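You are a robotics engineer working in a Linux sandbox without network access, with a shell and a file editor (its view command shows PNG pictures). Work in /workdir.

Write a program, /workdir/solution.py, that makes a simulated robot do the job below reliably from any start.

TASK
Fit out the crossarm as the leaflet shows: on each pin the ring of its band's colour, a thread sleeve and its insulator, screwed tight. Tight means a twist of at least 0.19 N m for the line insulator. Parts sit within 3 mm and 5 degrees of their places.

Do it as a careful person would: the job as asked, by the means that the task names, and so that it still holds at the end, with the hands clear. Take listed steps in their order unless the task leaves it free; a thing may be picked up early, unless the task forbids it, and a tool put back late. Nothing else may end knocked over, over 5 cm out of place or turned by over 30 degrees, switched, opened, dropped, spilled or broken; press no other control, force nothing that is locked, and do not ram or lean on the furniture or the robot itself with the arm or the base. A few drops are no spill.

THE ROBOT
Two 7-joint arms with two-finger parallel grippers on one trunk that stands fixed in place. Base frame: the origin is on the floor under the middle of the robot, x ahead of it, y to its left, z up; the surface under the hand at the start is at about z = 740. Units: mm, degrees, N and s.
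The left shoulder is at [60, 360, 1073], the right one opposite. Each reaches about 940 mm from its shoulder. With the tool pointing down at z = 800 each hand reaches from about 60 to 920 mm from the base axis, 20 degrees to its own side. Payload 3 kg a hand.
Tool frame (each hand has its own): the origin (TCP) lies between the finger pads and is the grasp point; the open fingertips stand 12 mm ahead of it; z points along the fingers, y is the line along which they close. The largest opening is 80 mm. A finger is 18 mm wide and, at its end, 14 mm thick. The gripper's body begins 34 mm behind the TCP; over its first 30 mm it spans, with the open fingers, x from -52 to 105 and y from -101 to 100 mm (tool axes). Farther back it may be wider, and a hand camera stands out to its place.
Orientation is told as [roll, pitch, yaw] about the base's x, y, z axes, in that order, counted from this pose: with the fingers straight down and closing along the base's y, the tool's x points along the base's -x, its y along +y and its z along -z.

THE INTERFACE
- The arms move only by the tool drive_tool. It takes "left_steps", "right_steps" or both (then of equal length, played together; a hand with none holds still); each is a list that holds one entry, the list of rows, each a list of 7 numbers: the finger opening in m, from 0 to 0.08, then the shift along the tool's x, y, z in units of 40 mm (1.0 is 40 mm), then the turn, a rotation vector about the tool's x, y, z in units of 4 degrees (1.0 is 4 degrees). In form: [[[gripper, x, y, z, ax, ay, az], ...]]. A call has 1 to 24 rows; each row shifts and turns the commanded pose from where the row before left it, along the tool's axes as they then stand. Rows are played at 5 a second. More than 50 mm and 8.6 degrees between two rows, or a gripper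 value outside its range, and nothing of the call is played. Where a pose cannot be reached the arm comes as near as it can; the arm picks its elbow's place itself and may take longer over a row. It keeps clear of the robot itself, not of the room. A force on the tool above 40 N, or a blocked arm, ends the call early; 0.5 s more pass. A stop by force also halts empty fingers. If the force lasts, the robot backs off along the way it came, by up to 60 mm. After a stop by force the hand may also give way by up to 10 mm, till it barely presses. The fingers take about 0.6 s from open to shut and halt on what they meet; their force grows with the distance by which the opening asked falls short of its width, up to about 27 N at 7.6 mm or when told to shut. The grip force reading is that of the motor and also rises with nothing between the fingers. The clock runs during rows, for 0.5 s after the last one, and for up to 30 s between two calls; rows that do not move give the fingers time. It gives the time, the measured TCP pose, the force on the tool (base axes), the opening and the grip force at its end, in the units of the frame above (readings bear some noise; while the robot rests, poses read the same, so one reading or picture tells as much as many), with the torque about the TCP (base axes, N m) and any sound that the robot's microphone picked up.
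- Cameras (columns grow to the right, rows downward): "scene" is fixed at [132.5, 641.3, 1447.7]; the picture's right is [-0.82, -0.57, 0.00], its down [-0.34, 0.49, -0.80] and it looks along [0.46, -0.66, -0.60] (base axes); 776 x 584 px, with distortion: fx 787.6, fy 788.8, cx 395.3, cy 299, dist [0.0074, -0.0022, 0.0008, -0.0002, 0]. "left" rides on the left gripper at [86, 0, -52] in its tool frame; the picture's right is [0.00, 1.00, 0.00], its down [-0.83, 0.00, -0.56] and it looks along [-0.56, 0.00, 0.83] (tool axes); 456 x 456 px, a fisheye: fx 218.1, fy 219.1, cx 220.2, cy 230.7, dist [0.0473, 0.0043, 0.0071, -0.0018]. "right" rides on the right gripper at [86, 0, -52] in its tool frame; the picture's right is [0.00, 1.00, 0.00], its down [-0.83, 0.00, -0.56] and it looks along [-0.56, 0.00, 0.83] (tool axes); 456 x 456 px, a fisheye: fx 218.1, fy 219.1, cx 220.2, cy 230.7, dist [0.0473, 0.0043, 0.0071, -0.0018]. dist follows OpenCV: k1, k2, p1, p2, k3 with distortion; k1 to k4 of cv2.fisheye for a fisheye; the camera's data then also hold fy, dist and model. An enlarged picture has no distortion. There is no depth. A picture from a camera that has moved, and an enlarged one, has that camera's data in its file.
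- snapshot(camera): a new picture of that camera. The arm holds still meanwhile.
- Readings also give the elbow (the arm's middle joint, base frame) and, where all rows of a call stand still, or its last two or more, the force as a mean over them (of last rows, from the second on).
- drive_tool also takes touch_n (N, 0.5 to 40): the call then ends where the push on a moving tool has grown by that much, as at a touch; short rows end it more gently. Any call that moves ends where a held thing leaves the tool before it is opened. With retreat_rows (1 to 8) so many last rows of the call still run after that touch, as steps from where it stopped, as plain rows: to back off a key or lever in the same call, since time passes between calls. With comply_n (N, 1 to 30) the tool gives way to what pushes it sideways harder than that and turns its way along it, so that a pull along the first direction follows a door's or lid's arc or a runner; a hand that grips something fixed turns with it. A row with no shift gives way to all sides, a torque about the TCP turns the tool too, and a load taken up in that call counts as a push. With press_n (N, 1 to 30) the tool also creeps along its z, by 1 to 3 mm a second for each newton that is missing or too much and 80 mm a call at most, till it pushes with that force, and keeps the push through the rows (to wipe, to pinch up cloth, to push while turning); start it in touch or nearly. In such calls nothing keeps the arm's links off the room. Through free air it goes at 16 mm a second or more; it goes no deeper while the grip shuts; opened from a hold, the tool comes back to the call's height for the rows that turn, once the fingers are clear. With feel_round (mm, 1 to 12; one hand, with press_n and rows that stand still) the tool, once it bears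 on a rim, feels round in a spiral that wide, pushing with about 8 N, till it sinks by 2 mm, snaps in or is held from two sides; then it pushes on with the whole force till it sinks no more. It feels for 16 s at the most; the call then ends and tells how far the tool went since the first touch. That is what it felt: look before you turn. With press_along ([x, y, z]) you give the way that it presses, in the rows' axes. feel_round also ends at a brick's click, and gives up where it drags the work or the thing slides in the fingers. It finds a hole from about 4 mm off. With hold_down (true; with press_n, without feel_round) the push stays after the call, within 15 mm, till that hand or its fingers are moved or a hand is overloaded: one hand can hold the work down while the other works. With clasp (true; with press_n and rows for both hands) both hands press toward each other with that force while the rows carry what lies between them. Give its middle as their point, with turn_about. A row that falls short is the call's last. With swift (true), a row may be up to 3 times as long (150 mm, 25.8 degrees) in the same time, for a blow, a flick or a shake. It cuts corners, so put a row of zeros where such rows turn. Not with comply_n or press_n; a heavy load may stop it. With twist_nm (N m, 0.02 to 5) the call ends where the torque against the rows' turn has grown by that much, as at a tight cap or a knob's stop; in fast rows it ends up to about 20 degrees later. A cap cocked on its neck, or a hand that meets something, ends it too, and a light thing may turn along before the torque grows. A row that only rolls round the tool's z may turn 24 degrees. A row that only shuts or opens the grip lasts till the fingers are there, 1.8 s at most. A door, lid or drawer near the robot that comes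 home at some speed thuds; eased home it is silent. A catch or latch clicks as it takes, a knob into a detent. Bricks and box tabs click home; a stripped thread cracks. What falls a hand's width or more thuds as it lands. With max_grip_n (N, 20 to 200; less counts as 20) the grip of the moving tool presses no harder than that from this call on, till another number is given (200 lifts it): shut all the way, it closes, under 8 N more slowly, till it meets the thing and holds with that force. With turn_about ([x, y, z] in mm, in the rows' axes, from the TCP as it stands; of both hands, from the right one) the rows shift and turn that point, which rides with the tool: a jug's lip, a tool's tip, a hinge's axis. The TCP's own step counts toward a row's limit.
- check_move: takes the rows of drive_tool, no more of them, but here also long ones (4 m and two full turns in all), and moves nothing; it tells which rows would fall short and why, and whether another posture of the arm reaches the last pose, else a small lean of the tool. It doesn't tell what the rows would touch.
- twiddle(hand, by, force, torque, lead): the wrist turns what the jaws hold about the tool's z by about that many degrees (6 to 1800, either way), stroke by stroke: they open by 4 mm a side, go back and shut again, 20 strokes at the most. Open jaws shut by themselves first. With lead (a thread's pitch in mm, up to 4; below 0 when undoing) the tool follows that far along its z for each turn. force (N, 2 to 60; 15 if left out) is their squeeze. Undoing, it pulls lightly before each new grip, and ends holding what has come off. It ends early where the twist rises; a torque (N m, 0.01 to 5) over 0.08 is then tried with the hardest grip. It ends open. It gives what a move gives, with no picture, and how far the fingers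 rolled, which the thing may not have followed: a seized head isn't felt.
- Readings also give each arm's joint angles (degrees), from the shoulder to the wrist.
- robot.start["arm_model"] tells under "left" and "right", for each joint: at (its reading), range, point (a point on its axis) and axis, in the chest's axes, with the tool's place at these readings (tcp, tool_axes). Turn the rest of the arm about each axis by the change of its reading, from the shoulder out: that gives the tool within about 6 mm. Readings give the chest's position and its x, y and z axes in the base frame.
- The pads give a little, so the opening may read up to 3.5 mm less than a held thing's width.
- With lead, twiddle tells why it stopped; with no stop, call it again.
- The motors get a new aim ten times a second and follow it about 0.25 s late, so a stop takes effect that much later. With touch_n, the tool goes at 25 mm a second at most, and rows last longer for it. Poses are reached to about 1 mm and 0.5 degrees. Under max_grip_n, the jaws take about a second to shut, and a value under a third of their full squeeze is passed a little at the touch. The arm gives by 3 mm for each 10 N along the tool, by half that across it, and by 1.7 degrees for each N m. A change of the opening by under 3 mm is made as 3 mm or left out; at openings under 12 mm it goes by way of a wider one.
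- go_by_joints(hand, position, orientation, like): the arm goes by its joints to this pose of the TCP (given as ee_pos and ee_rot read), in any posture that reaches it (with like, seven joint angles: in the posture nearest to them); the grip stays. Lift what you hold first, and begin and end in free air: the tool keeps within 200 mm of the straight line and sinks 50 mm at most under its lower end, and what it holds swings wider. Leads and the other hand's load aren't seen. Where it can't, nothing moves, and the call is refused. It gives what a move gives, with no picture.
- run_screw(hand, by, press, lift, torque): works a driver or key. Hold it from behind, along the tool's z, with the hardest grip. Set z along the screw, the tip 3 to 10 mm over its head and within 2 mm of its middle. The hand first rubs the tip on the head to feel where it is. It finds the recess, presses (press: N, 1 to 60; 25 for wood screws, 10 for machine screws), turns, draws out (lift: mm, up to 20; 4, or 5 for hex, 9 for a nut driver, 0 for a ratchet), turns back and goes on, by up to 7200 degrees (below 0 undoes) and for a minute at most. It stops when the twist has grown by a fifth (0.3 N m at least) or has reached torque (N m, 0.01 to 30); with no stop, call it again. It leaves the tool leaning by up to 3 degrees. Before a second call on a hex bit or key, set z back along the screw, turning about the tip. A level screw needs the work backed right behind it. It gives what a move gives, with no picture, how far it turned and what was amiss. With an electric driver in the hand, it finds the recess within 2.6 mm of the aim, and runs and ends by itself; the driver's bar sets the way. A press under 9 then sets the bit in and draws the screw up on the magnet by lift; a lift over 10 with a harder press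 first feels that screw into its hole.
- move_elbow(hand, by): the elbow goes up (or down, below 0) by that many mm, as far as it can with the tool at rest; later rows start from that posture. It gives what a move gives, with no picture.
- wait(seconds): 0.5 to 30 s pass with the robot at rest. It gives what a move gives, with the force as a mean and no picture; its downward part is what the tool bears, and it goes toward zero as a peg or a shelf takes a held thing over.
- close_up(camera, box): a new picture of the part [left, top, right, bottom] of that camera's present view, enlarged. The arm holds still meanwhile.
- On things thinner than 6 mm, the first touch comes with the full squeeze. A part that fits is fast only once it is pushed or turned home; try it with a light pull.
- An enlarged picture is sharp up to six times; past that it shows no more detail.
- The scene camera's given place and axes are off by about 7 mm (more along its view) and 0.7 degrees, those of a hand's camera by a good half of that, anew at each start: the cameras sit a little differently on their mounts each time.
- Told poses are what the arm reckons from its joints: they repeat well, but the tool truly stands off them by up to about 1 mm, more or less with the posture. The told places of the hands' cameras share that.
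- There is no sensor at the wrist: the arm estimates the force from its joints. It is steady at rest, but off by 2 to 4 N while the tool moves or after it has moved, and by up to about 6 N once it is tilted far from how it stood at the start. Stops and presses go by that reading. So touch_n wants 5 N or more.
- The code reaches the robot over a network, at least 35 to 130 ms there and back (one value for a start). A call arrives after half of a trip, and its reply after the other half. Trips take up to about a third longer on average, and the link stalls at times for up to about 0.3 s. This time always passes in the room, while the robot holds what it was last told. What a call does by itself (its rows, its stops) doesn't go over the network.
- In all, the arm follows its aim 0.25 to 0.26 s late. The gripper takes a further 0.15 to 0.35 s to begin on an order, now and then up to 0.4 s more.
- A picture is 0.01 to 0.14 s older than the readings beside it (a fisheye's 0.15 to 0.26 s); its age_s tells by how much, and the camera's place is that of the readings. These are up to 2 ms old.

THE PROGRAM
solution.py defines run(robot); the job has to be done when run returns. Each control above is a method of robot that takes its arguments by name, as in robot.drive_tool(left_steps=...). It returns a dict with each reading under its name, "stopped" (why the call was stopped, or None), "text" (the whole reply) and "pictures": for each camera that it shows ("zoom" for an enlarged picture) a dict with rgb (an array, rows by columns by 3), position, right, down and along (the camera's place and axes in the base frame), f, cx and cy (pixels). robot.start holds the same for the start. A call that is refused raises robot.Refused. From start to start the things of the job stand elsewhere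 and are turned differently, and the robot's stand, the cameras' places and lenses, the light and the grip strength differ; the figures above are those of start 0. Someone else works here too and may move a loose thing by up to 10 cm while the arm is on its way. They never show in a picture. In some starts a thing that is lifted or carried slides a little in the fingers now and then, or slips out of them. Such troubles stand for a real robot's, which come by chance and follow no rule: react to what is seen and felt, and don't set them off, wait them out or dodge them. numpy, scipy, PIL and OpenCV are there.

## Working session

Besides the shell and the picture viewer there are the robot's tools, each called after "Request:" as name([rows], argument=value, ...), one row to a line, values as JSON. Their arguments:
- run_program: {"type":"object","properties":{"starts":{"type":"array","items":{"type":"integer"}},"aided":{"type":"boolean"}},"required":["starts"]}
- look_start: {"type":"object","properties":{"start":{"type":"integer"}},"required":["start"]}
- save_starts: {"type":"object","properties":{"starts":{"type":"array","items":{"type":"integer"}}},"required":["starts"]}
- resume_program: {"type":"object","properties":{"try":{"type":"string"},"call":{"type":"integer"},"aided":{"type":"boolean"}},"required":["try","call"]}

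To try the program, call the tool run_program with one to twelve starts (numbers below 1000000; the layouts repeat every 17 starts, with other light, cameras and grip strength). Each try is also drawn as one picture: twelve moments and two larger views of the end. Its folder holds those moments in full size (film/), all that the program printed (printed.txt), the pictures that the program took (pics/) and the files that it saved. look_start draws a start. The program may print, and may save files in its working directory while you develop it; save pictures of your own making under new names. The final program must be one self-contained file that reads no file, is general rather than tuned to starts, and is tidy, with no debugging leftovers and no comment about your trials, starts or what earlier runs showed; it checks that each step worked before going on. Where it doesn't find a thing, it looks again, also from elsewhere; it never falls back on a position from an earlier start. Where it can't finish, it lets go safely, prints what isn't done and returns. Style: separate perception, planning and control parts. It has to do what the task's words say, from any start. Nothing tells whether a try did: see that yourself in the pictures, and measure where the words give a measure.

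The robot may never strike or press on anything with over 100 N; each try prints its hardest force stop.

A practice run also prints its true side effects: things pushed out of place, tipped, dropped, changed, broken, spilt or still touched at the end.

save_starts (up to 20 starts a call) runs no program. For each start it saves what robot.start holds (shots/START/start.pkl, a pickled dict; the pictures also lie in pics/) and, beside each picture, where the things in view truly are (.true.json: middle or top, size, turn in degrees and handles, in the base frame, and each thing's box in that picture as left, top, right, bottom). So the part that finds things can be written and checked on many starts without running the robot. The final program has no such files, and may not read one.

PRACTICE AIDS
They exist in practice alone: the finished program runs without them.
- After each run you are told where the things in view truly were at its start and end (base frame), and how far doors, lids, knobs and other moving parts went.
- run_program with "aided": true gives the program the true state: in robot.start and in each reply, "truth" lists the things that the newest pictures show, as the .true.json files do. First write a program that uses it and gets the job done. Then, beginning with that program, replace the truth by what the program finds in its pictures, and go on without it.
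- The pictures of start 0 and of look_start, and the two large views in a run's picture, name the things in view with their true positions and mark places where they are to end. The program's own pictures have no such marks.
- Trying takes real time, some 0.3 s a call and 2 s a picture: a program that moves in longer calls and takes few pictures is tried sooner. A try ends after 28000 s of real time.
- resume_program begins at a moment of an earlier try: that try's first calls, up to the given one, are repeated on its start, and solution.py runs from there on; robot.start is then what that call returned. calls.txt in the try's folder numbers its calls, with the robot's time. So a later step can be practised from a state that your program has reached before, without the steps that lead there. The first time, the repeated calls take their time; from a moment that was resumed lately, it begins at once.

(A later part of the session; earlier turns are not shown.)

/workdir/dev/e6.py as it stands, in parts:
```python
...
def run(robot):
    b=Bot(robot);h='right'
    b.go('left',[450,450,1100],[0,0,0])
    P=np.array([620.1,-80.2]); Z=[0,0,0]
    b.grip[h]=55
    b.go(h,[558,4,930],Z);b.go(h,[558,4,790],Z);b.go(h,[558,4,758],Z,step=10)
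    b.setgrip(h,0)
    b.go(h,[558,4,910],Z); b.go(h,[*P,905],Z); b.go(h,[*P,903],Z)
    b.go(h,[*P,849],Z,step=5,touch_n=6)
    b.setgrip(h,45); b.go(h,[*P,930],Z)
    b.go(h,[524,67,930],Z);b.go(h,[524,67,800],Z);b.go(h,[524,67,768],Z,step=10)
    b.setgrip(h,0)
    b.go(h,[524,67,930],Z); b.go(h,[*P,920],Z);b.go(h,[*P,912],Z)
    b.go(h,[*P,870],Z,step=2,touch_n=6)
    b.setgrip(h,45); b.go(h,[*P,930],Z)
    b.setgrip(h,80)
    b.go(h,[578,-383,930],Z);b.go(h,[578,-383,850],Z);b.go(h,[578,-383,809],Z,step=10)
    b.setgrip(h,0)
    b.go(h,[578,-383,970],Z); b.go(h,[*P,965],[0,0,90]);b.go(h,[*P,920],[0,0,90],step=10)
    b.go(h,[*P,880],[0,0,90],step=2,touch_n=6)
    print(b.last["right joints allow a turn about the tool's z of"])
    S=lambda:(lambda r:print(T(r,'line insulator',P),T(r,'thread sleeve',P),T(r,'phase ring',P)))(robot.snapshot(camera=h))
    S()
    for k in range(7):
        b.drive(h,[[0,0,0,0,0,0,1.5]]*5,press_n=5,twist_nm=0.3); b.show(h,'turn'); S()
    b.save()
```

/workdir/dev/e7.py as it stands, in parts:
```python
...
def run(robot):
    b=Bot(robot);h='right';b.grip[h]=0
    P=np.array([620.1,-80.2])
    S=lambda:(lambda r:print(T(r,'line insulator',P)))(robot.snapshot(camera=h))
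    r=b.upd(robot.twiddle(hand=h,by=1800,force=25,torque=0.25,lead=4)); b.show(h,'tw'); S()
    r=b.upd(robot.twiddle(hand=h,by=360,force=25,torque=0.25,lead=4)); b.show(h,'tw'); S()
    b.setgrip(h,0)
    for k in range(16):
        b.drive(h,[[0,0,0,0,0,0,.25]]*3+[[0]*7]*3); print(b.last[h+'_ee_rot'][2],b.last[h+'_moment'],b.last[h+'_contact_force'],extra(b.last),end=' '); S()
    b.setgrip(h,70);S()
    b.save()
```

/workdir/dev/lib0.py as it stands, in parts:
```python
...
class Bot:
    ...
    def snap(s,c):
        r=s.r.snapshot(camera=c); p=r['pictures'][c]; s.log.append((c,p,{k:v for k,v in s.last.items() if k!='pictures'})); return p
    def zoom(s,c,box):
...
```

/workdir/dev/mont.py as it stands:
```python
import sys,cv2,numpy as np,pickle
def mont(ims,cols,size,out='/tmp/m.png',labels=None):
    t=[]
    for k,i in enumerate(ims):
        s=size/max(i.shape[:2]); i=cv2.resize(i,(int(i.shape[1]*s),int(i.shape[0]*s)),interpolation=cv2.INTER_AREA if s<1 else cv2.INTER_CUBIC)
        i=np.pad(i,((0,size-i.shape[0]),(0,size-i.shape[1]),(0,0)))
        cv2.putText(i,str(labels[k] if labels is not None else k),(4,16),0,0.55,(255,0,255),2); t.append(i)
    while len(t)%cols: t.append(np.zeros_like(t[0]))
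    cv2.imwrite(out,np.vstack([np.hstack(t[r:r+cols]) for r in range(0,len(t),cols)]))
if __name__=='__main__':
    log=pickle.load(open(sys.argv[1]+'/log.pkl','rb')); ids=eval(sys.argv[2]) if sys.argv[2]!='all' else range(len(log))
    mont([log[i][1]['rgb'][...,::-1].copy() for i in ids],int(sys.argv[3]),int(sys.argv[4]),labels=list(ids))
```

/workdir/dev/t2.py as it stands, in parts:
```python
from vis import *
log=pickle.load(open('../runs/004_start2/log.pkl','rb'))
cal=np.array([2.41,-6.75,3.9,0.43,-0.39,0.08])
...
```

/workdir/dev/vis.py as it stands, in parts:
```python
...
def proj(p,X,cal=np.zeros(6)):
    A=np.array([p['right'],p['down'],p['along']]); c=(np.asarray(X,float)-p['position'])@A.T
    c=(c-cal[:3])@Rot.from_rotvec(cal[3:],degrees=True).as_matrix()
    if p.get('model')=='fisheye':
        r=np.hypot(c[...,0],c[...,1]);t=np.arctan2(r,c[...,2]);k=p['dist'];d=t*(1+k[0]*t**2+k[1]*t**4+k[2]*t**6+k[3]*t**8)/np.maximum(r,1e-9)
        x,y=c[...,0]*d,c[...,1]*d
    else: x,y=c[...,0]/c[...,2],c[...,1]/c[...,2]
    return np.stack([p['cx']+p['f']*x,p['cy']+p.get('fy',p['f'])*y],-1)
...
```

View /tmp/m.png

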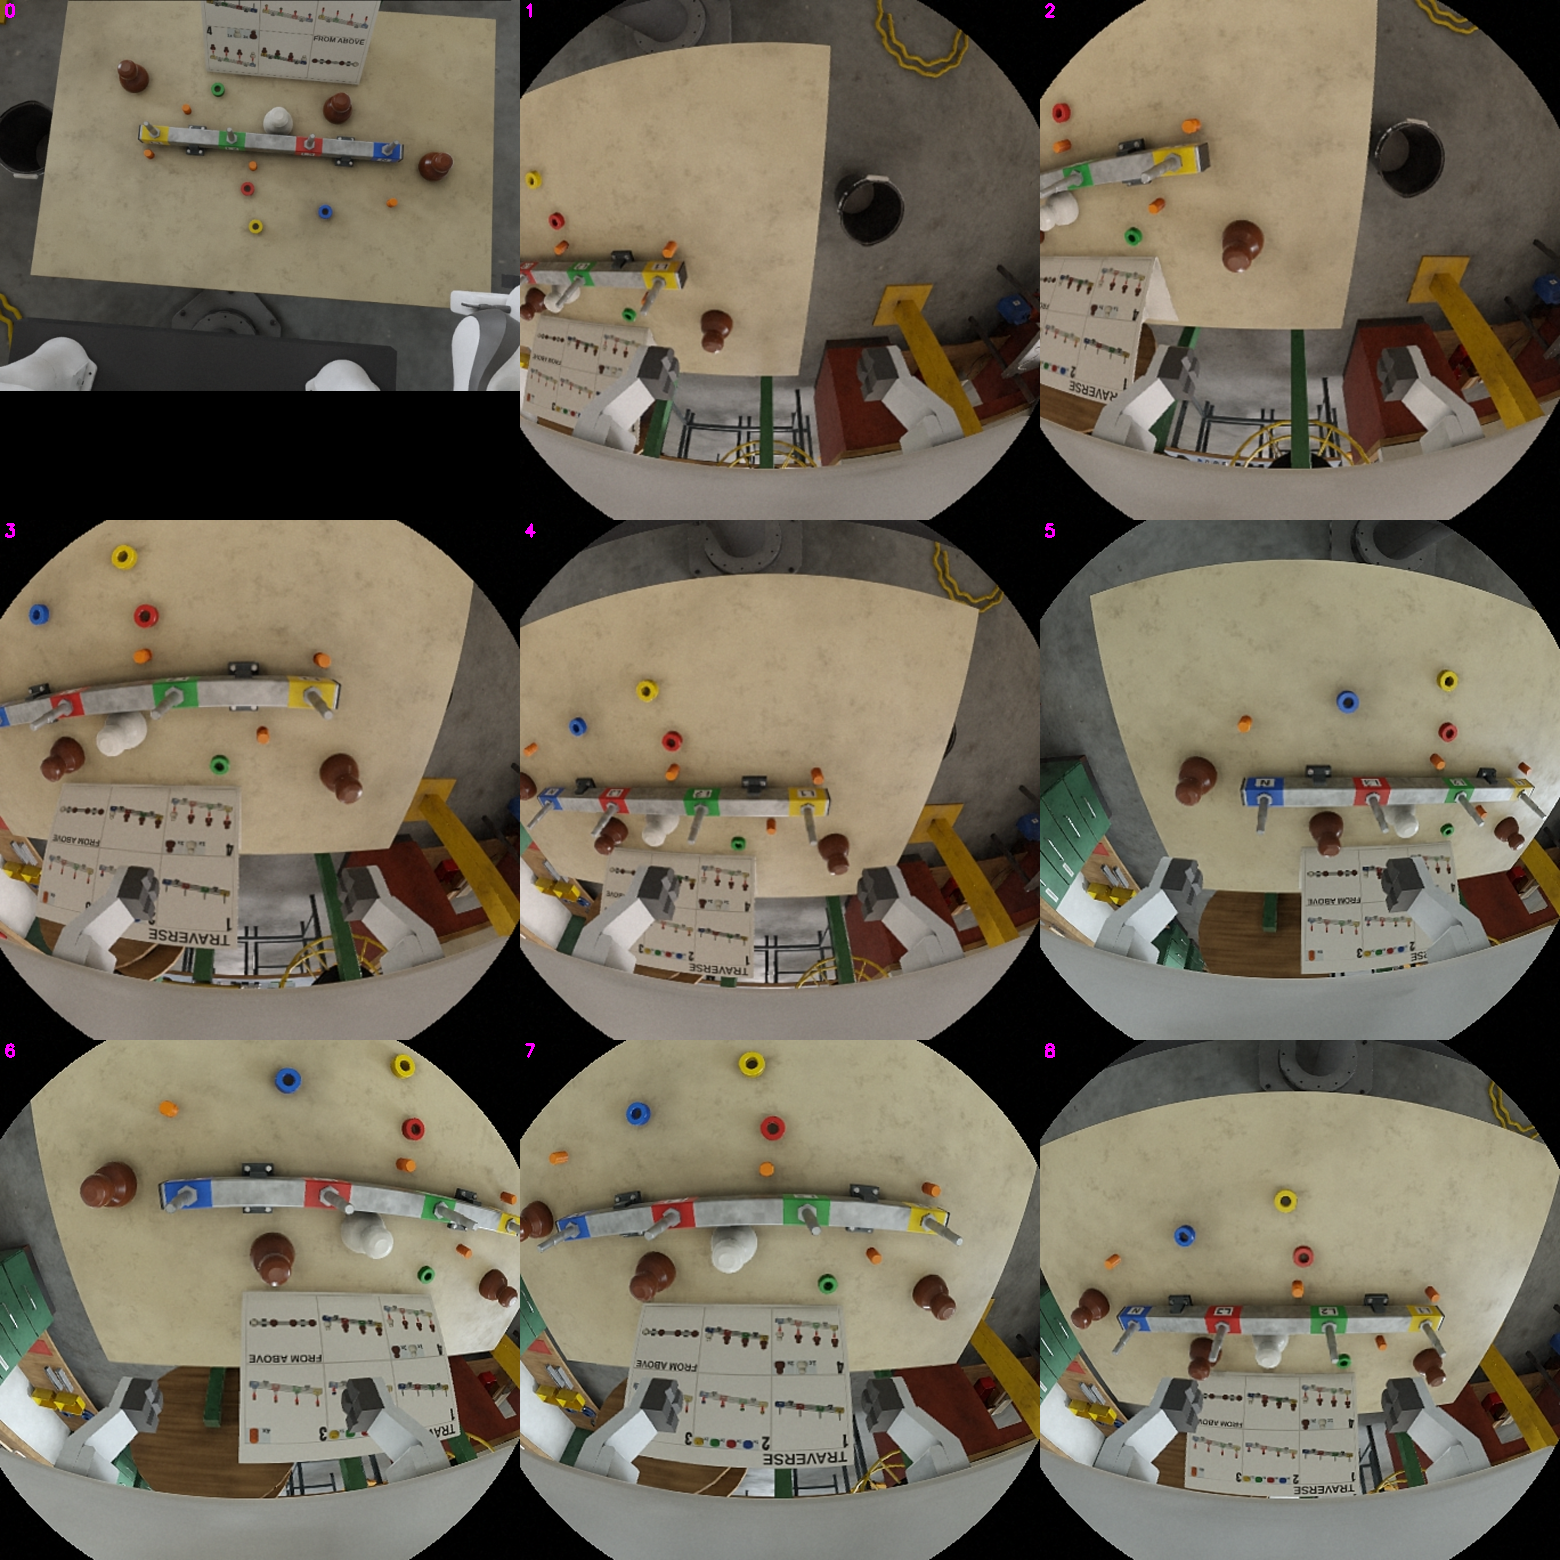

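```bash
cd /workdir/dev; cat > truth.py <<'EOF'
import json,numpy as np
def truth(i):
    th={}
    for c in ['scene','left','right']:
        for t in json.load(open(f'/workdir/shots/{i%17}/pics/000_{c}.true.json'))['things']: th[(t['name'],tuple(t['centre']))]=t
    return list(th.values())
EOF
cat > t3.py <<'EOF'
from vis import *
from truth import truth
import glob
def feat(rgb):
    L=np.log(rgb.astype(np.float32)+6); return np.stack([L[...,0]-L[...,1],L[...,1]-L[...,2],np.log(rgb.astype(np.float32).max(-1)+6)],-1)
S={}
views=[]
for s in range(17):
    for c,p in pickle.load(open(f'../shots/{s}/start.pkl','rb'))['pictures'].items():
        if c!='scene': views.append((s,p))
for d in glob.glob('../runs/011_*'):
    for c,p,_ in pickle.load(open(d+'/log.pkl','rb'))[1:]: views.append((int(d.split('start')[1]),p))
refs=[]
for s,p in views:
    F=feat(cv2.GaussianBlur(p['rgb'],(0,0),.6))
    g=np.stack(np.meshgrid(np.arange(330,780,10),np.arange(-400,400,10),[740]),-1).reshape(-1,3)
    def samp(X):
        u=proj(p,X); ok=(np.linalg.norm(u-[228,228],axis=1)<225)&(u[:,1]<290); u=u[ok].round().astype(int); return F[u[:,1],u[:,0]]
    t=samp(g); ref=np.median(t,0); refs.append(ref)
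    S.setdefault('table',[]).append(t[::12]-ref)
    for th in truth(s):
        if th['name']=='leaflet':
            X=np.array(th['centre'])*[1,1,0]+[-85,0,762]+np.linspace(-190,190,30)[:,None]*[0,1,0]
        else:
            r={'p':14,'t':4,'l':20}[th['name'][0]];a=np.linspace(0,6.28,14)
            X=np.array(th['centre'])+np.c_[r*np.cos(a),r*np.sin(a),np.random.uniform(-1,1,14)*{'p':0,'t':9,'l':30}[th['name'][0]]+(4 if r==14 else 0)]
        S.setdefault(th['name'],[]).append(samp(X)-ref)
refs=np.array(refs);print(refs.min(0),np.median(refs,0),refs.max(0))
cols={'table':(0,160,160),'leaflet':(255,0,255),'phase ring':(0,200,0),'thread sleeve':(0,120,255),'line insulator':(255,100,50)}
ims=[]
for (i,j,xr,yr) in ((0,1,(-1.5,2),(-1.5,2)),(0,2,(-1.5,2),(-2,1.5)),(0,1,(-.3,.3),(-.45,.25)),(1,2,(-.45,.25),(-.9,.6))):
    im=np.zeros((700,700,3),np.uint8)
    st=.5 if xr[1]>1 else .1
    for g in np.arange(-2,2,st):
        x=int((g-xr[0])/(xr[1]-xr[0])*700);y=int((yr[1]-g)/(yr[1]-yr[0])*700)
        cv2.line(im,(x,0),(x,700),(60,60,60));cv2.line(im,(0,y),(700,y),(60,60,60));cv2.putText(im,'%.1f'%g,(x,695),0,.4,(255,255,255));cv2.putText(im,'%.1f'%g,(0,y),0,.4,(255,255,255))
    for k in cols:
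        v=np.vstack(S[k]);x=((v[:,i]-xr[0])/(xr[1]-xr[0])*700).astype(int);y=((yr[1]-v[:,j])/(yr[1]-yr[0])*700).astype(int)
        ok=(x>=0)&(x<699)&(y>=0)&(y<699)
        im[y[ok],x[ok]]=cols[k];im[y[ok]+1,x[ok]]=cols[k]
    ims.append(im)
mont(ims,2,700)
EOF
python3 t3.py
```

```text
[0.03428936 0.16524935 4.65396   ] [0.114398  0.2641846 4.9972124] [0.1677227 0.3347497 5.2983174]
```

View /tmp/m.png

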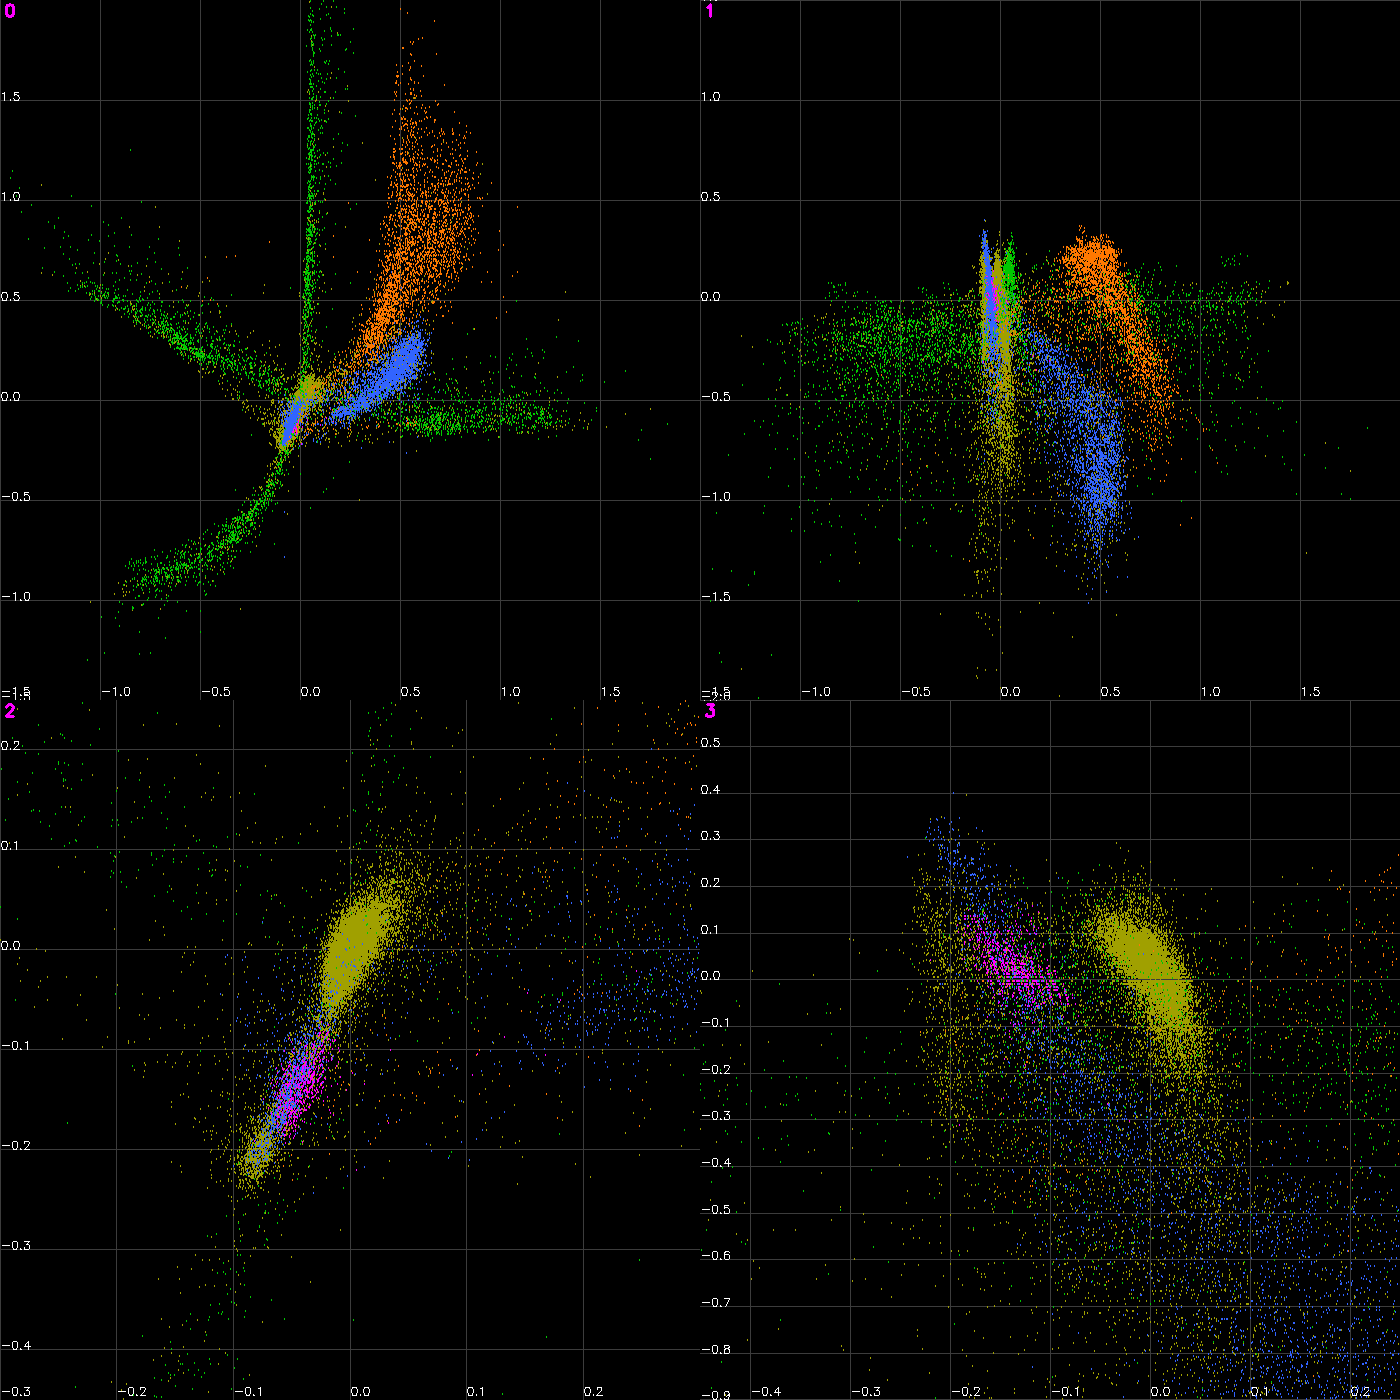

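```bash
mkdir -p /workdir/dev/src; cd /workdir/dev; df -h /workdir | tail -1; ls ../runs/005_start2/pics | head -12 | tr '\n' ' '; cat > src/a_model.py <<'EOF'
"""Fit out the crossarm: a ring, a thread sleeve and an insulator on each pin.

Parts of this file: the job's model, perception, planning, control, the job.
Units are mm, degrees, N and N m; places are in the base frame.
"""
import itertools
from dataclasses import dataclass, field, replace
from functools import cached_property

import cv2
import numpy as np
from scipy.optimize import least_squares
from scipy.spatial.transform import Rotation

# ============================================================================
# Model: what the leaflet asks for, and the shapes of the things and the hand
# ============================================================================

HANDS = ("left", "right")
BAND_COLOURS = ("yellow", "green", "red", "blue")
INSULATOR_FOR = {"yellow": "brown", "green": "brown", "red": "brown", "blue": "white"}
KIND_OF = {**dict.fromkeys(BAND_COLOURS, "ring"), "orange": "sleeve",
           "brown": "insulator", "white": "insulator"}
COUNT_OF = {**dict.fromkeys(KIND_OF, 1), "orange": 4, "brown": 3}

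UP = np.array([0.0, 0.0, 1.0])
TABLE_Z = 740.0
BAR_BOTTOM, BAR_TOP, NUT_TOP, PIN_STEP, PIN_TOP = TABLE_Z + np.array([12, 52, 58, 109, 140.0])
BAR_HALF_WIDTH, BAND_HALF_LENGTH, BAR_OVERHANG, PIN_SPACING = 20.0, 34.0, 45.0, 200.0
LEAFLET_HALF_WIDTH, LEAFLET_LEAN, LEAFLET_HEIGHT, LEAFLET_DEPTH = 210.0, 125.0, 265.0, 193.0

# Round parts as convex pieces, each a list of (radius, height over the foot).
PROFILE = {
    "ring": [[(17, 0), (18, 1), (18, 15), (17, 16)]],
    "sleeve": [[(10, 0), (10.4, 1), (10.4, 27), (9, 31)]],
    "insulator": [[(39, 0), (40, 2), (39.5, 15), (33, 34), (20, 46)],
                  [(20, 46), (20, 55)],
                  [(20, 55), (25, 60), (25, 73), (21, 81), (11, 85)]],
}
HEIGHT = {"ring": 16.0, "sleeve": 31.0, "insulator": 85.0}
RADIUS = {"ring": 18.0, "sleeve": 10.5, "insulator": 40.0}
GRIP_WIDTH = {"ring": 36.0, "sleeve": 21.0, "insulator": 50.0}
SEAT_Z = {"ring": NUT_TOP, "sleeve": PIN_TOP - 28.0, "insulator": PIN_TOP - 57.0}
THREAD_PITCH, THREAD_LENGTH = 4.0, 12.0

TOOL_DOWN = np.diag([-1.0, 1.0, -1.0])
FINGER_TIP, PALM = 12.0, 34.0


def unit(vector):
    return vector / np.linalg.norm(vector)


def turn(axis, degrees):
    return Rotation.from_rotvec(np.radians(degrees) * np.asarray(axis, float)).as_matrix()


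def angle_between(a, b):
    return np.degrees(np.arccos(np.clip(unit(a) @ unit(b), -1, 1)))


def heading(degrees):
    return np.array([np.cos(np.radians(degrees)), np.sin(np.radians(degrees)), 0.0])


def bearing(vector):
    return np.degrees(np.arctan2(vector[1], vector[0]))


def wrap(degrees):
    return (degrees + 180.0) % 360.0 - 180.0


def at_height(point, z):
    return np.array([point[0], point[1], z], float)


def shortest_turn(a, b):
    """The least rotation that takes direction a to direction b."""
    axis = np.cross(a, b)
    if np.linalg.norm(axis) < 1e-9:
        return np.eye(3) if a @ b > 0 else turn(unit(np.cross(a, [0.6, 0.8, 0.1])), 180)
    return turn(unit(axis), angle_between(a, b))


@dataclass(frozen=True, eq=False)
class Pose:
    """A frame: its origin, and its axes as the columns of a matrix."""
    origin: np.ndarray
    axes: np.ndarray = field(default_factory=lambda: np.eye(3))

    def apply(self, points):
        return np.asarray(points, float) @ self.axes.T + self.origin

    def local(self, points):
        return (np.asarray(points, float) - self.origin) @ self.axes

    def __matmul__(self, other):
        return Pose(self.apply(other.origin), self.axes @ other.axes)

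    def inverse(self):
        return Pose(-self.origin @ self.axes, self.axes.T)

    def shifted(self, by):
        return Pose(self.origin + by, self.axes)

    def at_height(self, z):
        return Pose(at_height(self.origin, z), self.axes)

    @property
    def axis(self):
        return self.axes[:, 2]


def box_corners(low, high):
    return np.array(list(itertools.product(*zip(low, high))), float)


def lathe(profile, sides=48):
    a = np.linspace(0, 2 * np.pi, sides, endpoint=False)
    return np.vstack([np.c_[r * np.cos(a), r * np.sin(a), np.full(sides, z)] for r, z in profile])


SHAPE = {kind: [lathe(piece) for piece in pieces] for kind, pieces in PROFILE.items()}
NUT_SHAPE = lathe([(15, BAR_TOP - TABLE_Z), (15, NUT_TOP - TABLE_Z)], 6) @ turn(UP, 30)
PIN_SHAPE = [lathe([(r, z - TABLE_Z) for r, z in piece]) for piece in (
    [(8, NUT_TOP), (8, PIN_STEP), (6.5, PIN_STEP + 3)],
    [(6.5, PIN_STEP + 3), (6.5, PIN_TOP - 2), (5, PIN_TOP)])]


def finger_boxes(opening):
    """The fingers as boxes (low corner, high corner) in the tool frame."""
    half = opening / 2
    one = [((-9, half, -6), (9, half + 14, FINGER_TIP)),
           ((-10, half + 5, -18), (10, half + 21, -6)),
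           ((-11, half + 8, -PALM), (11, half + 27, -18))]
    return one + [((lo[0], -hi[1], lo[2]), (hi[0], -lo[1], hi[2])) for lo, hi in one]


BODY_BOXES = [((-19, -101, -85), (19, 101, -PALM)),      # palm
              ((-32, -101, -150), (32, 101, -85)),       # back of the hand
              ((-45, -45, -190), (45, 45, -105)),        # flange
              ((-53, -16, -86), (-19, 16, -40)),         # box beside the palm
              ((70, -16, -88), (108, 16, -44)),          # camera
              ((19, -9, -100), (80, 9, -66))]            # camera stalk


@dataclass(eq=False)
class Part:
    """A loose part. Its frame has the origin at its foot and z along its axis."""
    colour: str
    pose: Pose
    quality: float = 1.0

    @property
    def kind(self):
        return KIND_OF[self.colour]

    @property
    def middle(self):
        return self.pose.apply([0, 0, HEIGHT[self.kind] / 2])

    @property
    def upright(self):
        return angle_between(self.pose.axis, UP) < 8

    def pieces(self):
        return [self.pose.apply(piece) for piece in SHAPE[self.kind]]


@dataclass(eq=False)
class Pin:
    """A pin. Its frame lies on the table under it, with x along the crossarm."""
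    colour: str
    pose: Pose
    seen_by: dict = field(default_factory=dict)
    fitted: list = field(default_factory=list)

    def place(self, hand=None):
        """Where the pin stands as that hand reckons it."""
        return self.seen_by.get(hand, self.pose).origin

    def colour_for(self, kind):
        return {"ring": self.colour, "sleeve": "orange", "insulator": INSULATOR_FOR[self.colour]}[kind]

    def pieces(self):
        on_pin = [piece + UP * (SEAT_Z[kind] - TABLE_Z) for kind in self.fitted for piece in SHAPE[kind]]
        return [self.pose.apply(piece) for piece in [NUT_SHAPE, *PIN_SHAPE, *on_pin]]


@dataclass(eq=False)
class Bench:
    """All that is known to be on the table."""
    pins: list
    leaflet: Pose = None
    parts: list = field(default_factory=list)

    @property
    def bar(self):
        """The crossarm's frame: on the table under its middle, x along it."""
        ends = self.pins[0].pose.origin, self.pins[-1].pose.origin
        return Pose(at_height(np.mean(ends, 0), TABLE_Z), turn(UP, bearing(ends[1] - ends[0])))

    def bar_boxes(self):
        """The crossarm's tube and its two feet, in its own frame."""
        half = 1.5 * PIN_SPACING + BAR_OVERHANG
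        boxes = [((-half, -BAR_HALF_WIDTH, BAR_BOTTOM - TABLE_Z), (half, BAR_HALF_WIDTH, BAR_TOP - TABLE_Z))]
        for x in (-PIN_SPACING, PIN_SPACING):
            boxes += [((x - 24, -42, 0), (x + 24, 42, 16)), ((x - 16, -26, 0), (x + 16, 26, 42))]
        return boxes

    def fixed_pieces(self):
        pieces = [self.bar.apply(box_corners(*box)) for box in self.bar_boxes()]
        pieces += [piece for pin in self.pins for piece in pin.pieces()]
        if self.leaflet is not None:
            pieces.append(self.leaflet.apply(
                [(x, y, z) for y in (-LEAFLET_HALF_WIDTH, LEAFLET_HALF_WIDTH)
                 for x, z in ((0, 0), (LEAFLET_LEAN, LEAFLET_HEIGHT), (LEAFLET_DEPTH, 0))]))
        return pieces


EOF
cat > src/b_view.py <<'EOF'
# ============================================================================
# Perception
# ============================================================================

def ramp(value, zero, one):
    return np.clip((value - zero) / (one - zero), 0, 1)


# How much a pixel looks like a material, from 0 to 1. a is log(red / green),
# b is log(green / blue) and v is log(brightness), all relative to the table.
LOOKS_LIKE = {
    "yellow": lambda a, b, v: np.minimum(ramp(b, 0.15, 0.5), ramp(np.abs(a) - 0.15 * b, 0.2, 0.08)),
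    "green": lambda a, b, v: np.minimum(ramp(a, -0.13, -0.35), ramp(b, -0.2, -0.05)),
    "blue": lambda a, b, v: ramp(b + 0.4 * a, -0.35, -0.6) * (a < 0.05) * (b < -0.3),
    "red": lambda a, b, v: np.minimum(ramp(a, 0.15, 0.45), np.maximum(
        ramp(b - 0.45 * a, -0.2, -0.3), ramp(v + 0.3 * a, -0.25, -0.1) * (b < 0.03))),
    "orange": lambda a, b, v: np.minimum.reduce([ramp(a - 0.15 * b, 0.08, 0.26), ramp(b, 0.05, 0.2), np.maximum(
        ramp(v + 1.2 * a, 0.15, 0.35), ramp(b, 0.45, 0.6))]),
    "brown": lambda a, b, v: np.minimum.reduce([ramp(a, 0.1, 0.26), ramp(v + 1.2 * a, 0.45, 0.25),
                                                ramp(b, 0.65, 0.5), ramp(b - 0.45 * a, -0.35, -0.25)]),
    "white": lambda a, b, v: np.minimum.reduce([ramp(b + 0.2 * np.maximum(v, -0.4), -0.03, -0.11),
                                                ramp(b, -0.45, -0.35), ramp(np.abs(a + 0.04), 0.2, 0.12),
                                                ramp(v, -1.0, -0.75)]),
    "table": lambda a, b, v: np.minimum.reduce([ramp(np.abs(b + 0.1 * np.maximum(v, -0.5)), 0.12, 0.06),
                                                ramp(np.abs(a - 0.01), 0.12, 0.07), ramp(v, -0.9, -0.6)]),
}


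def sample(image, pixels):
    """Bilinear look-up at an array of (column, row)."""
    flat = np.asarray(pixels, np.float32).reshape(-1, 2)
    if not len(flat):
        return np.zeros(np.shape(pixels)[:-1] + image.shape[2:], image.dtype)
    rows = np.resize(flat, (-(-len(flat) // 512), 512, 2))
    out = cv2.remap(image, rows, None, cv2.INTER_LINEAR, borderMode=cv2.BORDER_REPLICATE)
    return out.reshape(-1, *image.shape[2:])[:len(flat)].reshape(np.shape(pixels)[:-1] + image.shape[2:])


class View:
    """A picture with its camera. mount corrects where the camera sits (shift, turn)."""

    def __init__(self, picture, tool=None, opening=0.0, mount=np.zeros(6), table_colour=None):
        self.picture, self.tool, self.opening = picture, tool, opening
        self.rgb = picture["rgb"]
        self.size = np.array(self.rgb.shape[1::-1])
        self.fisheye = picture.get("model") == "fisheye"
        self.focal = np.array([picture["f"], picture.get("fy", picture["f"])])
        self.centre = np.array([picture["cx"], picture["cy"]])
        axes = np.array([picture["right"], picture["down"], picture["along"]], float).T
        self.told = Pose(np.array(picture["position"], float), Rotation.from_matrix(axes).as_matrix())
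        self.set_mount(mount)
        self._looks = {}
        self.table_colour = self._measure_table() if table_colour is None else table_colour

    def set_mount(self, mount):
        self.camera = self.told @ Pose(mount[:3], Rotation.from_rotvec(mount[3:], degrees=True).as_matrix())

    def _bend(self, angle):
        k = self.picture["dist"]
        return angle * (1 + k[0] * angle ** 2 + k[1] * angle ** 4 + k[2] * angle ** 6 + k[3] * angle ** 8)

    def project(self, points):
        seen = self.camera.local(points)
        if self.fisheye:
            off = np.maximum(np.hypot(seen[..., 0], seen[..., 1]), 1e-9)
            scale = self._bend(np.minimum(np.arctan2(off, seen[..., 2]), 1.7)) / off
        else:
            scale = 1 / np.maximum(seen[..., 2], 1.0)
        return seen[..., :2] * scale[..., None] * self.focal + self.centre

    def on_level(self, pixels, z):
        """Where the rays of these pixels meet the level z."""
        flat = (np.asarray(pixels, float) - self.centre) / self.focal
        if self.fisheye:
            off = np.maximum(np.linalg.norm(flat, axis=-1, keepdims=True), 1e-9)
            angles = np.linspace(0, 1.5, 300)
            flat = flat * np.tan(np.interp(off, self._bend(angles), angles)) / off
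        rays = np.concatenate([flat, np.ones_like(flat[..., :1])], -1) @ self.camera.axes.T
        return self.camera.origin + rays * (z - self.camera.origin[2]) / np.minimum(rays[..., 2:], -1e-3)

    def pixels_per_mm(self, point):
        return self.focal[0] / np.linalg.norm(point - self.camera.origin)

    @cached_property
    def smooth(self):
        return cv2.GaussianBlur(self.rgb.astype(np.float32), (0, 0), 0.6 if "model" in self.picture else 1.0)

    @cached_property
    def _log_colour(self):
        logs = np.log(self.smooth + 6)
        return np.stack([logs[..., 0] - logs[..., 1], logs[..., 1] - logs[..., 2], logs.max(-1)], -1)

    def _measure_table(self):
        """The table's colour, as the commonest beige where the table should be."""
        grid = np.mgrid[250:900:12, -550:550:12].reshape(2, -1).T
        pixels = self.project(np.c_[grid, np.full(len(grid), TABLE_Z)])
        colours = sample(self._log_colour, pixels[self.shows(pixels)])
        beige = colours[(np.abs(colours[:, 0] - 0.11) < 0.17) & (np.abs(colours[:, 1] - 0.28) < 0.2)]
        if len(beige) < 50:
            return np.array([0.11, 0.27, 5.0])
        bright = beige[beige[:, 2] > np.percentile(beige[:, 2], 25)]
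        return np.median(bright[bright[:, 1] > np.percentile(bright[:, 1], 25)], 0)

    def looks_like(self, material):
        if material not in self._looks:
            relative = np.moveaxis(self._log_colour - self.table_colour, -1, 0)
            self._looks[material] = LOOKS_LIKE[material](*relative).astype(np.float32)
        return self._looks[material]

    def hull(self, piece):
        """The outline of a convex piece; long edges bend in a fisheye, so they are divided."""
        if self.fisheye and len(piece) <= 12:
            t = np.linspace(0, 1, 13)[:, None, None, None]
            piece = (piece[:, None] * t + piece[None] * (1 - t)).reshape(-1, 3)
        if not self.fisheye:
            piece = self._in_front(piece)
        if len(piece) < 3:
            return np.zeros((0, 2), np.float32)
        return cv2.convexHull(np.clip(self.project(piece), -2e4, 2e4).astype(np.float32))[:, 0]

    def _in_front(self, piece, near=15.0):
        """The part of a convex piece that lies before the camera."""
        depth = self.camera.local(piece)[:, 2] - near
        before, behind = depth > 0, depth <= 0
        if not behind.any() or len(piece) > 12:
            return piece[before]
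        share = depth[before, None] / (depth[before, None] - depth[None, behind])
        cuts = piece[before, None] + share[..., None] * (piece[None, behind] - piece[before, None])
        return np.vstack([piece[before], cuts.reshape(-1, 3)])

    def silhouette(self, pieces, grow=0):
        mask = np.zeros(self.rgb.shape[:2], np.uint8)
        for piece in pieces:
            for slab in self._slabs(piece):
                hull = self.hull(slab)
                if len(hull):
                    cv2.fillConvexPoly(mask, np.round(hull * 8).astype(np.int32), 1, shift=3)
        if grow:
            mask = cv2.dilate(mask, cv2.getStructuringElement(cv2.MORPH_ELLIPSE, (2 * grow + 1,) * 2))
        return mask > 0

    def _slabs(self, piece):
        """A long prism looks concave in a fisheye: cut it into short ones."""
        if not self.fisheye or len(piece) not in (6, 8):
            return [piece]
        one, other = np.split(piece, 2)
        cuts = [one + t * (other - one) for t in np.linspace(0, 1, 2 + int(np.linalg.norm(other[0] - one[0]) / 60))]
        return [np.vstack(pair) for pair in zip(cuts, cuts[1:])]

    @cached_property
    def blind(self):
        """Pixels outside the lens's circle or covered by the camera's own hand."""
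        mask = np.zeros(self.rgb.shape[:2], bool)
        if self.fisheye:
            rows, columns = np.indices(mask.shape)
            mask |= np.hypot(columns - self.centre[0], rows - self.centre[1]) > 1.14 * self.focal[0]
        if self.tool is not None:
            boxes = finger_boxes(self.opening) + [((-19, y, -60), (19, y + 34, -PALM)) for y in range(-102, 102, 34)]
            mask |= self.silhouette([self.tool.apply(box_corners(*box)) for box in boxes], grow=4)
        return mask

    def shows(self, pixels, hidden=None):
        hidden = self.blind if hidden is None else hidden | self.blind
        index = np.round(np.clip(pixels, 0, self.size - 1)).astype(int)
        return np.all((pixels >= 1) & (pixels <= self.size - 2), -1) & ~hidden[index[..., 1], index[..., 0]]

    def share(self, material, points, hidden=None):
        """How much the visible ones of these points look like the material, and how many are visible."""
        pixels = self.project(points)
        visible = self.shows(pixels, hidden)
        total = (sample(self.looks_like(material), pixels) * visible).sum(-1)
        return total / np.maximum(visible.sum(-1), 1), visible.mean(-1)


def level_grid(xs, ys, z):
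    x, y = np.meshgrid(xs, ys, indexing="ij")
    return np.stack([x, y, np.full(x.shape, z)], -1)


def level_map(views, material, grid):
    """How much each point of a grid looks like the material, as a mean over the views."""
    total, count = np.zeros(grid.shape[:-1]), np.zeros(grid.shape[:-1])
    for view in views:
        pixels = view.project(grid)
        weight = view.shows(pixels) * (np.linalg.norm(grid - view.camera.origin, axis=-1) / 400) ** -3
        total += weight * sample(view.looks_like(material), pixels)
        count += weight
    return (total / np.maximum(count, 0.15)).astype(np.float32)


def find_pins(views):
    """The four pins, in their order along the crossarm, from its coloured bands; or None."""
    grid = level_grid(np.arange(250, 1000, 4.0), np.arange(-750, 750, 4.0), BAR_TOP)
    options = []
    for colour in BAND_COLOURS:
        score = cv2.blur(level_map(views, colour, grid), (11, 17))
        peaks = []
        for _ in range(3):
            i, j = np.unravel_index(score.argmax(), score.shape)
            if score[i, j] > 0.2:
                near = np.s_[max(i - 6, 0):i + 7, max(j - 6, 0):j + 7]
                weight = np.maximum(score[near] - 0.7 * score[i, j], 0)[..., None]
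                peaks.append((colour, (grid[near] * weight).sum((0, 1)) / weight.sum(), score[i, j]))
            cv2.circle(score, (int(j), int(i)), 12, 0, -1)
        options.append(peaks)
    best, best_cost = None, np.inf
    for bands in itertools.product(*options):
        points = np.array([point for _, point, _ in bands])
        middle = points.mean(0)
        along = np.linalg.svd(points - middle)[2][0]
        along *= -1 if along[1] > 0 else 1
        order = np.argsort(points @ along)
        ideal = middle + (np.arange(4)[:, None] - 1.5) * PIN_SPACING * along
        misfit = np.linalg.norm(points[order] - ideal, axis=1).max()
        cost = misfit - 20 * sum(score for _, _, score in bands)
        if misfit < 20 and cost < best_cost:
            best_cost = cost
            best = [Pin(bands[k][0], Pose(at_height(point, TABLE_Z), turn(UP, bearing(along))))
                    for k, point in zip(order, ideal)]
    return best


def find_leaflet(views, bar):
    """The leaflet's frame (middle of its front foot, x toward its back); or None."""
    away = bar.axes[:, 1] * np.sign(bar.axes[0, 1])
    across = np.linspace(-1, 1, 15) * (LEAFLET_HALF_WIDTH - 6)
    paper = np.array([(LEAFLET_LEAN * z / LEAFLET_HEIGHT, y, z) for z in (6, 14, 45) for y in across])
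    around = np.array([(x, y, 0) for x in (-7, -16) for y in across]
                      + [(x, side * (LEAFLET_HALF_WIDTH + gap), 0)
                         for x in (-4, 4) for side in (-1, 1) for gap in (6, 14, 22)])
    facing = [view for view in views if np.linalg.norm((view.camera.origin - bar.origin)[:2]) < 300]
    centre, best = np.array([230.0, 0, 0]), 0.0
    for spans, steps in (((140, 220, 16), (8, 20, 4)), ((8, 20, 4), (2, 4, 1))):
        tries = centre + np.array(list(itertools.product(
            *[np.arange(-span, span + 1, step) for span, step in zip(spans, steps)])))
        origins = bar.origin + tries[:, :1] * away + tries[:, 1:2] * bar.axes[:, 0]
        axes = Rotation.from_euler("z", bearing(away) + tries[:, 2:], degrees=True).as_matrix()
        score, count = np.zeros(len(tries)), np.zeros(len(tries))
        for view in facing:
            white, seen = view.share("white", origins[:, None] + paper @ axes.transpose(0, 2, 1))
            beside, _ = view.share("white", origins[:, None] + around @ axes.transpose(0, 2, 1))
            score += seen * (white - beside)
            count += seen
        score /= np.maximum(count, 1.0)
        k = score.argmax()
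        centre, best, pose = tries[k], score[k], Pose(origins[k], axes[k])
    return pose if best > 0.35 else None


EOF
cat > t4.py <<'EOF'
import glob,pickle,time,sys
from mont import mont
from truth import truth
for f in sorted(glob.glob('src/[ab]_*.py')): exec(open(f).read())
def rot(rpy): return Rotation.from_euler('xyz',rpy,degrees=True).as_matrix()@TOOL_DOWN
def load(d):
    return [View(p,Pose(np.array(r[c+'_ee_pos']),rot(r[c+'_ee_rot'])),r[c+'_grip_width']) for c,p,r in pickle.load(open(d+'/log.pkl','rb'))[1:]]
COL={'yellow':(0,255,255),'green':(0,255,0),'blue':(255,0,0),'red':(0,0,255),'orange':(0,140,255),'brown':(20,50,120),'white':(255,255,255),'table':(60,90,90)}
def classes(v):
    o=np.zeros_like(v.rgb)
    for k in list(COL)[::-1]: o[v.looks_like(k)>.5]=COL[k]
    return o
if __name__=='__main__':
  ims=[]
  for d in sorted(glob.glob('../runs/011_*')):
    s=int(d.split('start')[1]); vs=load(d); t=time.time(); pins=find_pins(vs); b=Bench(pins); t1=time.time(); b.leaflet=find_leaflet(vs,b.bar)
    print(s,[p.colour for p in pins],b.bar.origin.round(),round(bearing(b.bar.axes[:,0]),1),b.leaflet.origin.round(),round(bearing(b.leaflet.axes[:,0]),1),[(t['centre'][0]-96,t['centre'][1],t['yaw']) for t in truth(s) if t['name']=='leaflet'],round(t1-t,1),round(time.time()-t1,1))
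    if s in (0,5,12):
      for v in (vs[2],vs[5]):
        o=classes(v); h=v.silhouette(b.fixed_pieces())|v.blind
        r=v.rgb[...,::-1].copy(); cv2.drawContours(r,cv2.findContours(h.astype(np.uint8),cv2.RETR_LIST,1)[0],-1,(255,0,255),1)
        ims+=[r,o]
  mont(ims,4,456)
EOF
python3 t4.py
```

```text
/dev/vda        252G  1.6G   80G   2% /
000_left.json 000_left.png 000_right.json 000_right.png 000_scene.json 000_scene.png 020_zoom.json 020_zoom.png 022_zoom.json 022_zoom.png 027_zoom.json 027_zoom.png Traceback (most recent call last):
  File "/workdir/dev/t4.py", line 16, in <module>
    s=int(d.split('start')[1]); vs=load(d); t=time.time(); pins=find_pins(vs); b=Bench(pins); t1=time.time(); b.leaflet=find_leaflet(vs,b.bar)
                                                                                                                                        ^^^^^
  File "<string>", line 201, in bar
TypeError: 'NoneType' object is not subscriptable
```

View /tmp/m.png

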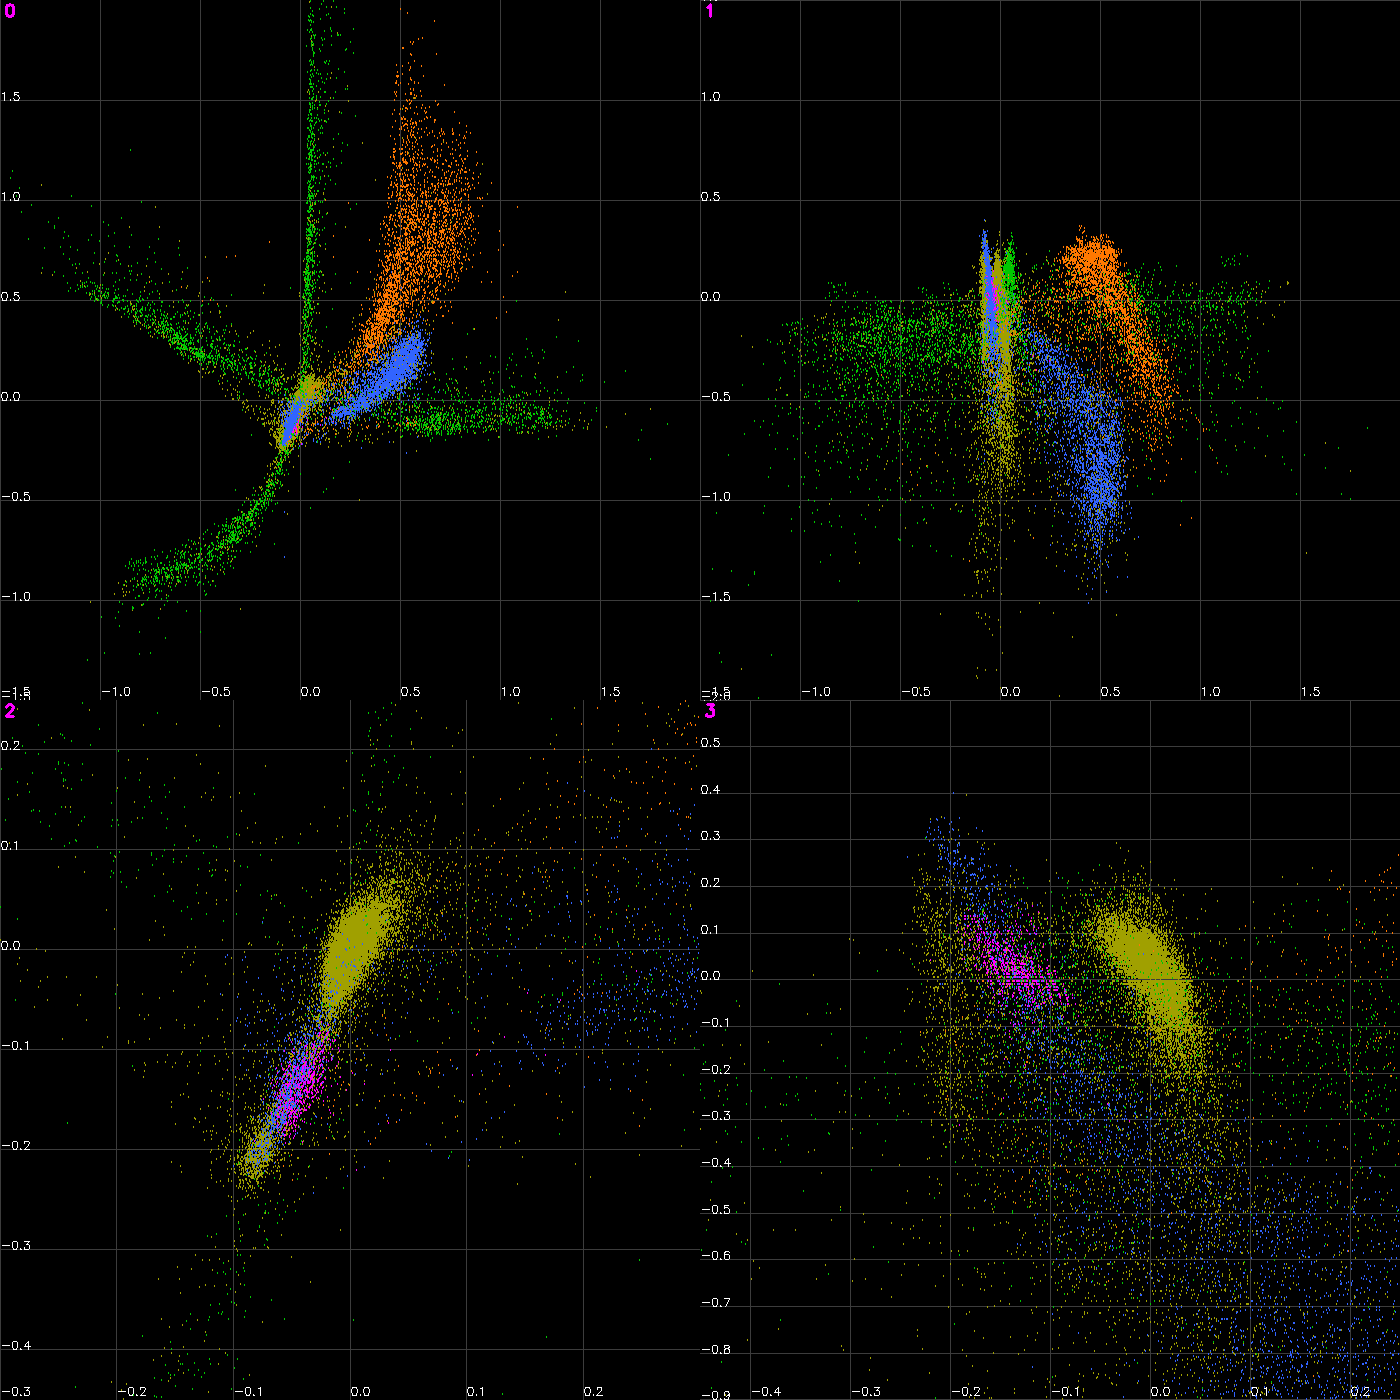

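```bash
cd /workdir/dev; cat > t5.py <<'EOF'
from t4 import *
vs=load('../runs/011_start0')
grid = level_grid(np.arange(250, 1000, 4.0), np.arange(-750, 750, 4.0), BAR_TOP)
for c in BAND_COLOURS:
    m=level_map(vs,c,grid); s=cv2.blur(m,(17,11)); i,j=np.unravel_index(s.argmax(),s.shape); print(c,grid[i,j],s.max())
print([v.table_colour.round(2) for v in vs])
mont([vs[2].rgb[...,::-1].copy(),classes(vs[2]),vs[2].blind[...,None].astype(np.uint8)*np.uint8([255,255,255])],3,400)
EOF
python3 t5.py
```

```text
yellow [906. 746. 792.] 0.7168244
green [566.  70. 792.] 0.6777421
red [ 570. -134.  792.] 0.62828773
blue [ 570. -334.  792.] 0.67640543
[array([0.11, 0.26, 4.91], dtype=float32), array([0.11, 0.25, 4.88], dtype=float32), array([0.11, 0.26, 4.77], dtype=float32), array([0.11, 0.26, 4.86], dtype=float32), array([0.11, 0.25, 4.98], dtype=float32), array([0.11, 0.26, 4.95], dtype=float32), array([0.11, 0.27, 4.95], dtype=float32), array([0.11, 0.26, 4.94], dtype=float32)]
```

```bash
cd /workdir/dev; python3 - <<'EOF'
s=open('src/b_view.py').read()
s=s.replace("""        score = cv2.blur(level_map(views, colour, grid), (11, 17))
        peaks = []
        for _ in range(3):""","""        seen = level_map(views, colour, grid)
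        score = cv2.blur(seen, (17, 11)) - cv2.blur(seen, (35, 35))
        peaks = []
        for _ in range(6):""")
open('src/b_view.py','w').write(s)
EOF
python3 t4.py
```

```text
0 ['yellow', 'green', 'red', 'blue'] [567. -32. 740.] -89.6 [769. -39. 740.] 0.4 [(768.0, -30.0, -90.0)] 0.4 0.4
12 ['yellow', 'green', 'red', 'blue'] [616. 117. 740.] -90.1 [814. 105. 740.] -0.1 [(814.0, 109.0, -90.0)] 0.3 0.3
14 ['yellow', 'green', 'red', 'blue'] [568.  70. 740.] -90.1 [772.  58. 740.] -0.1 [] 0.3 0.5
3 ['yellow', 'green', 'red', 'blue'] [569.  71. 740.] -89.9 [757.  19. 740.] 1.1 [(756.0, 17.0, -88.0)] 0.3 0.4
5 ['yellow', 'green', 'red', 'blue'] [ 666. -131.  740.] -90.0 [ 868. -147.  740.] -1.0 [] 0.3 0.3
9 ['yellow', 'green', 'red', 'blue'] [665. -30. 740.] -89.7 [871. -45. 740.] 0.3 [] 0.3 0.3
```

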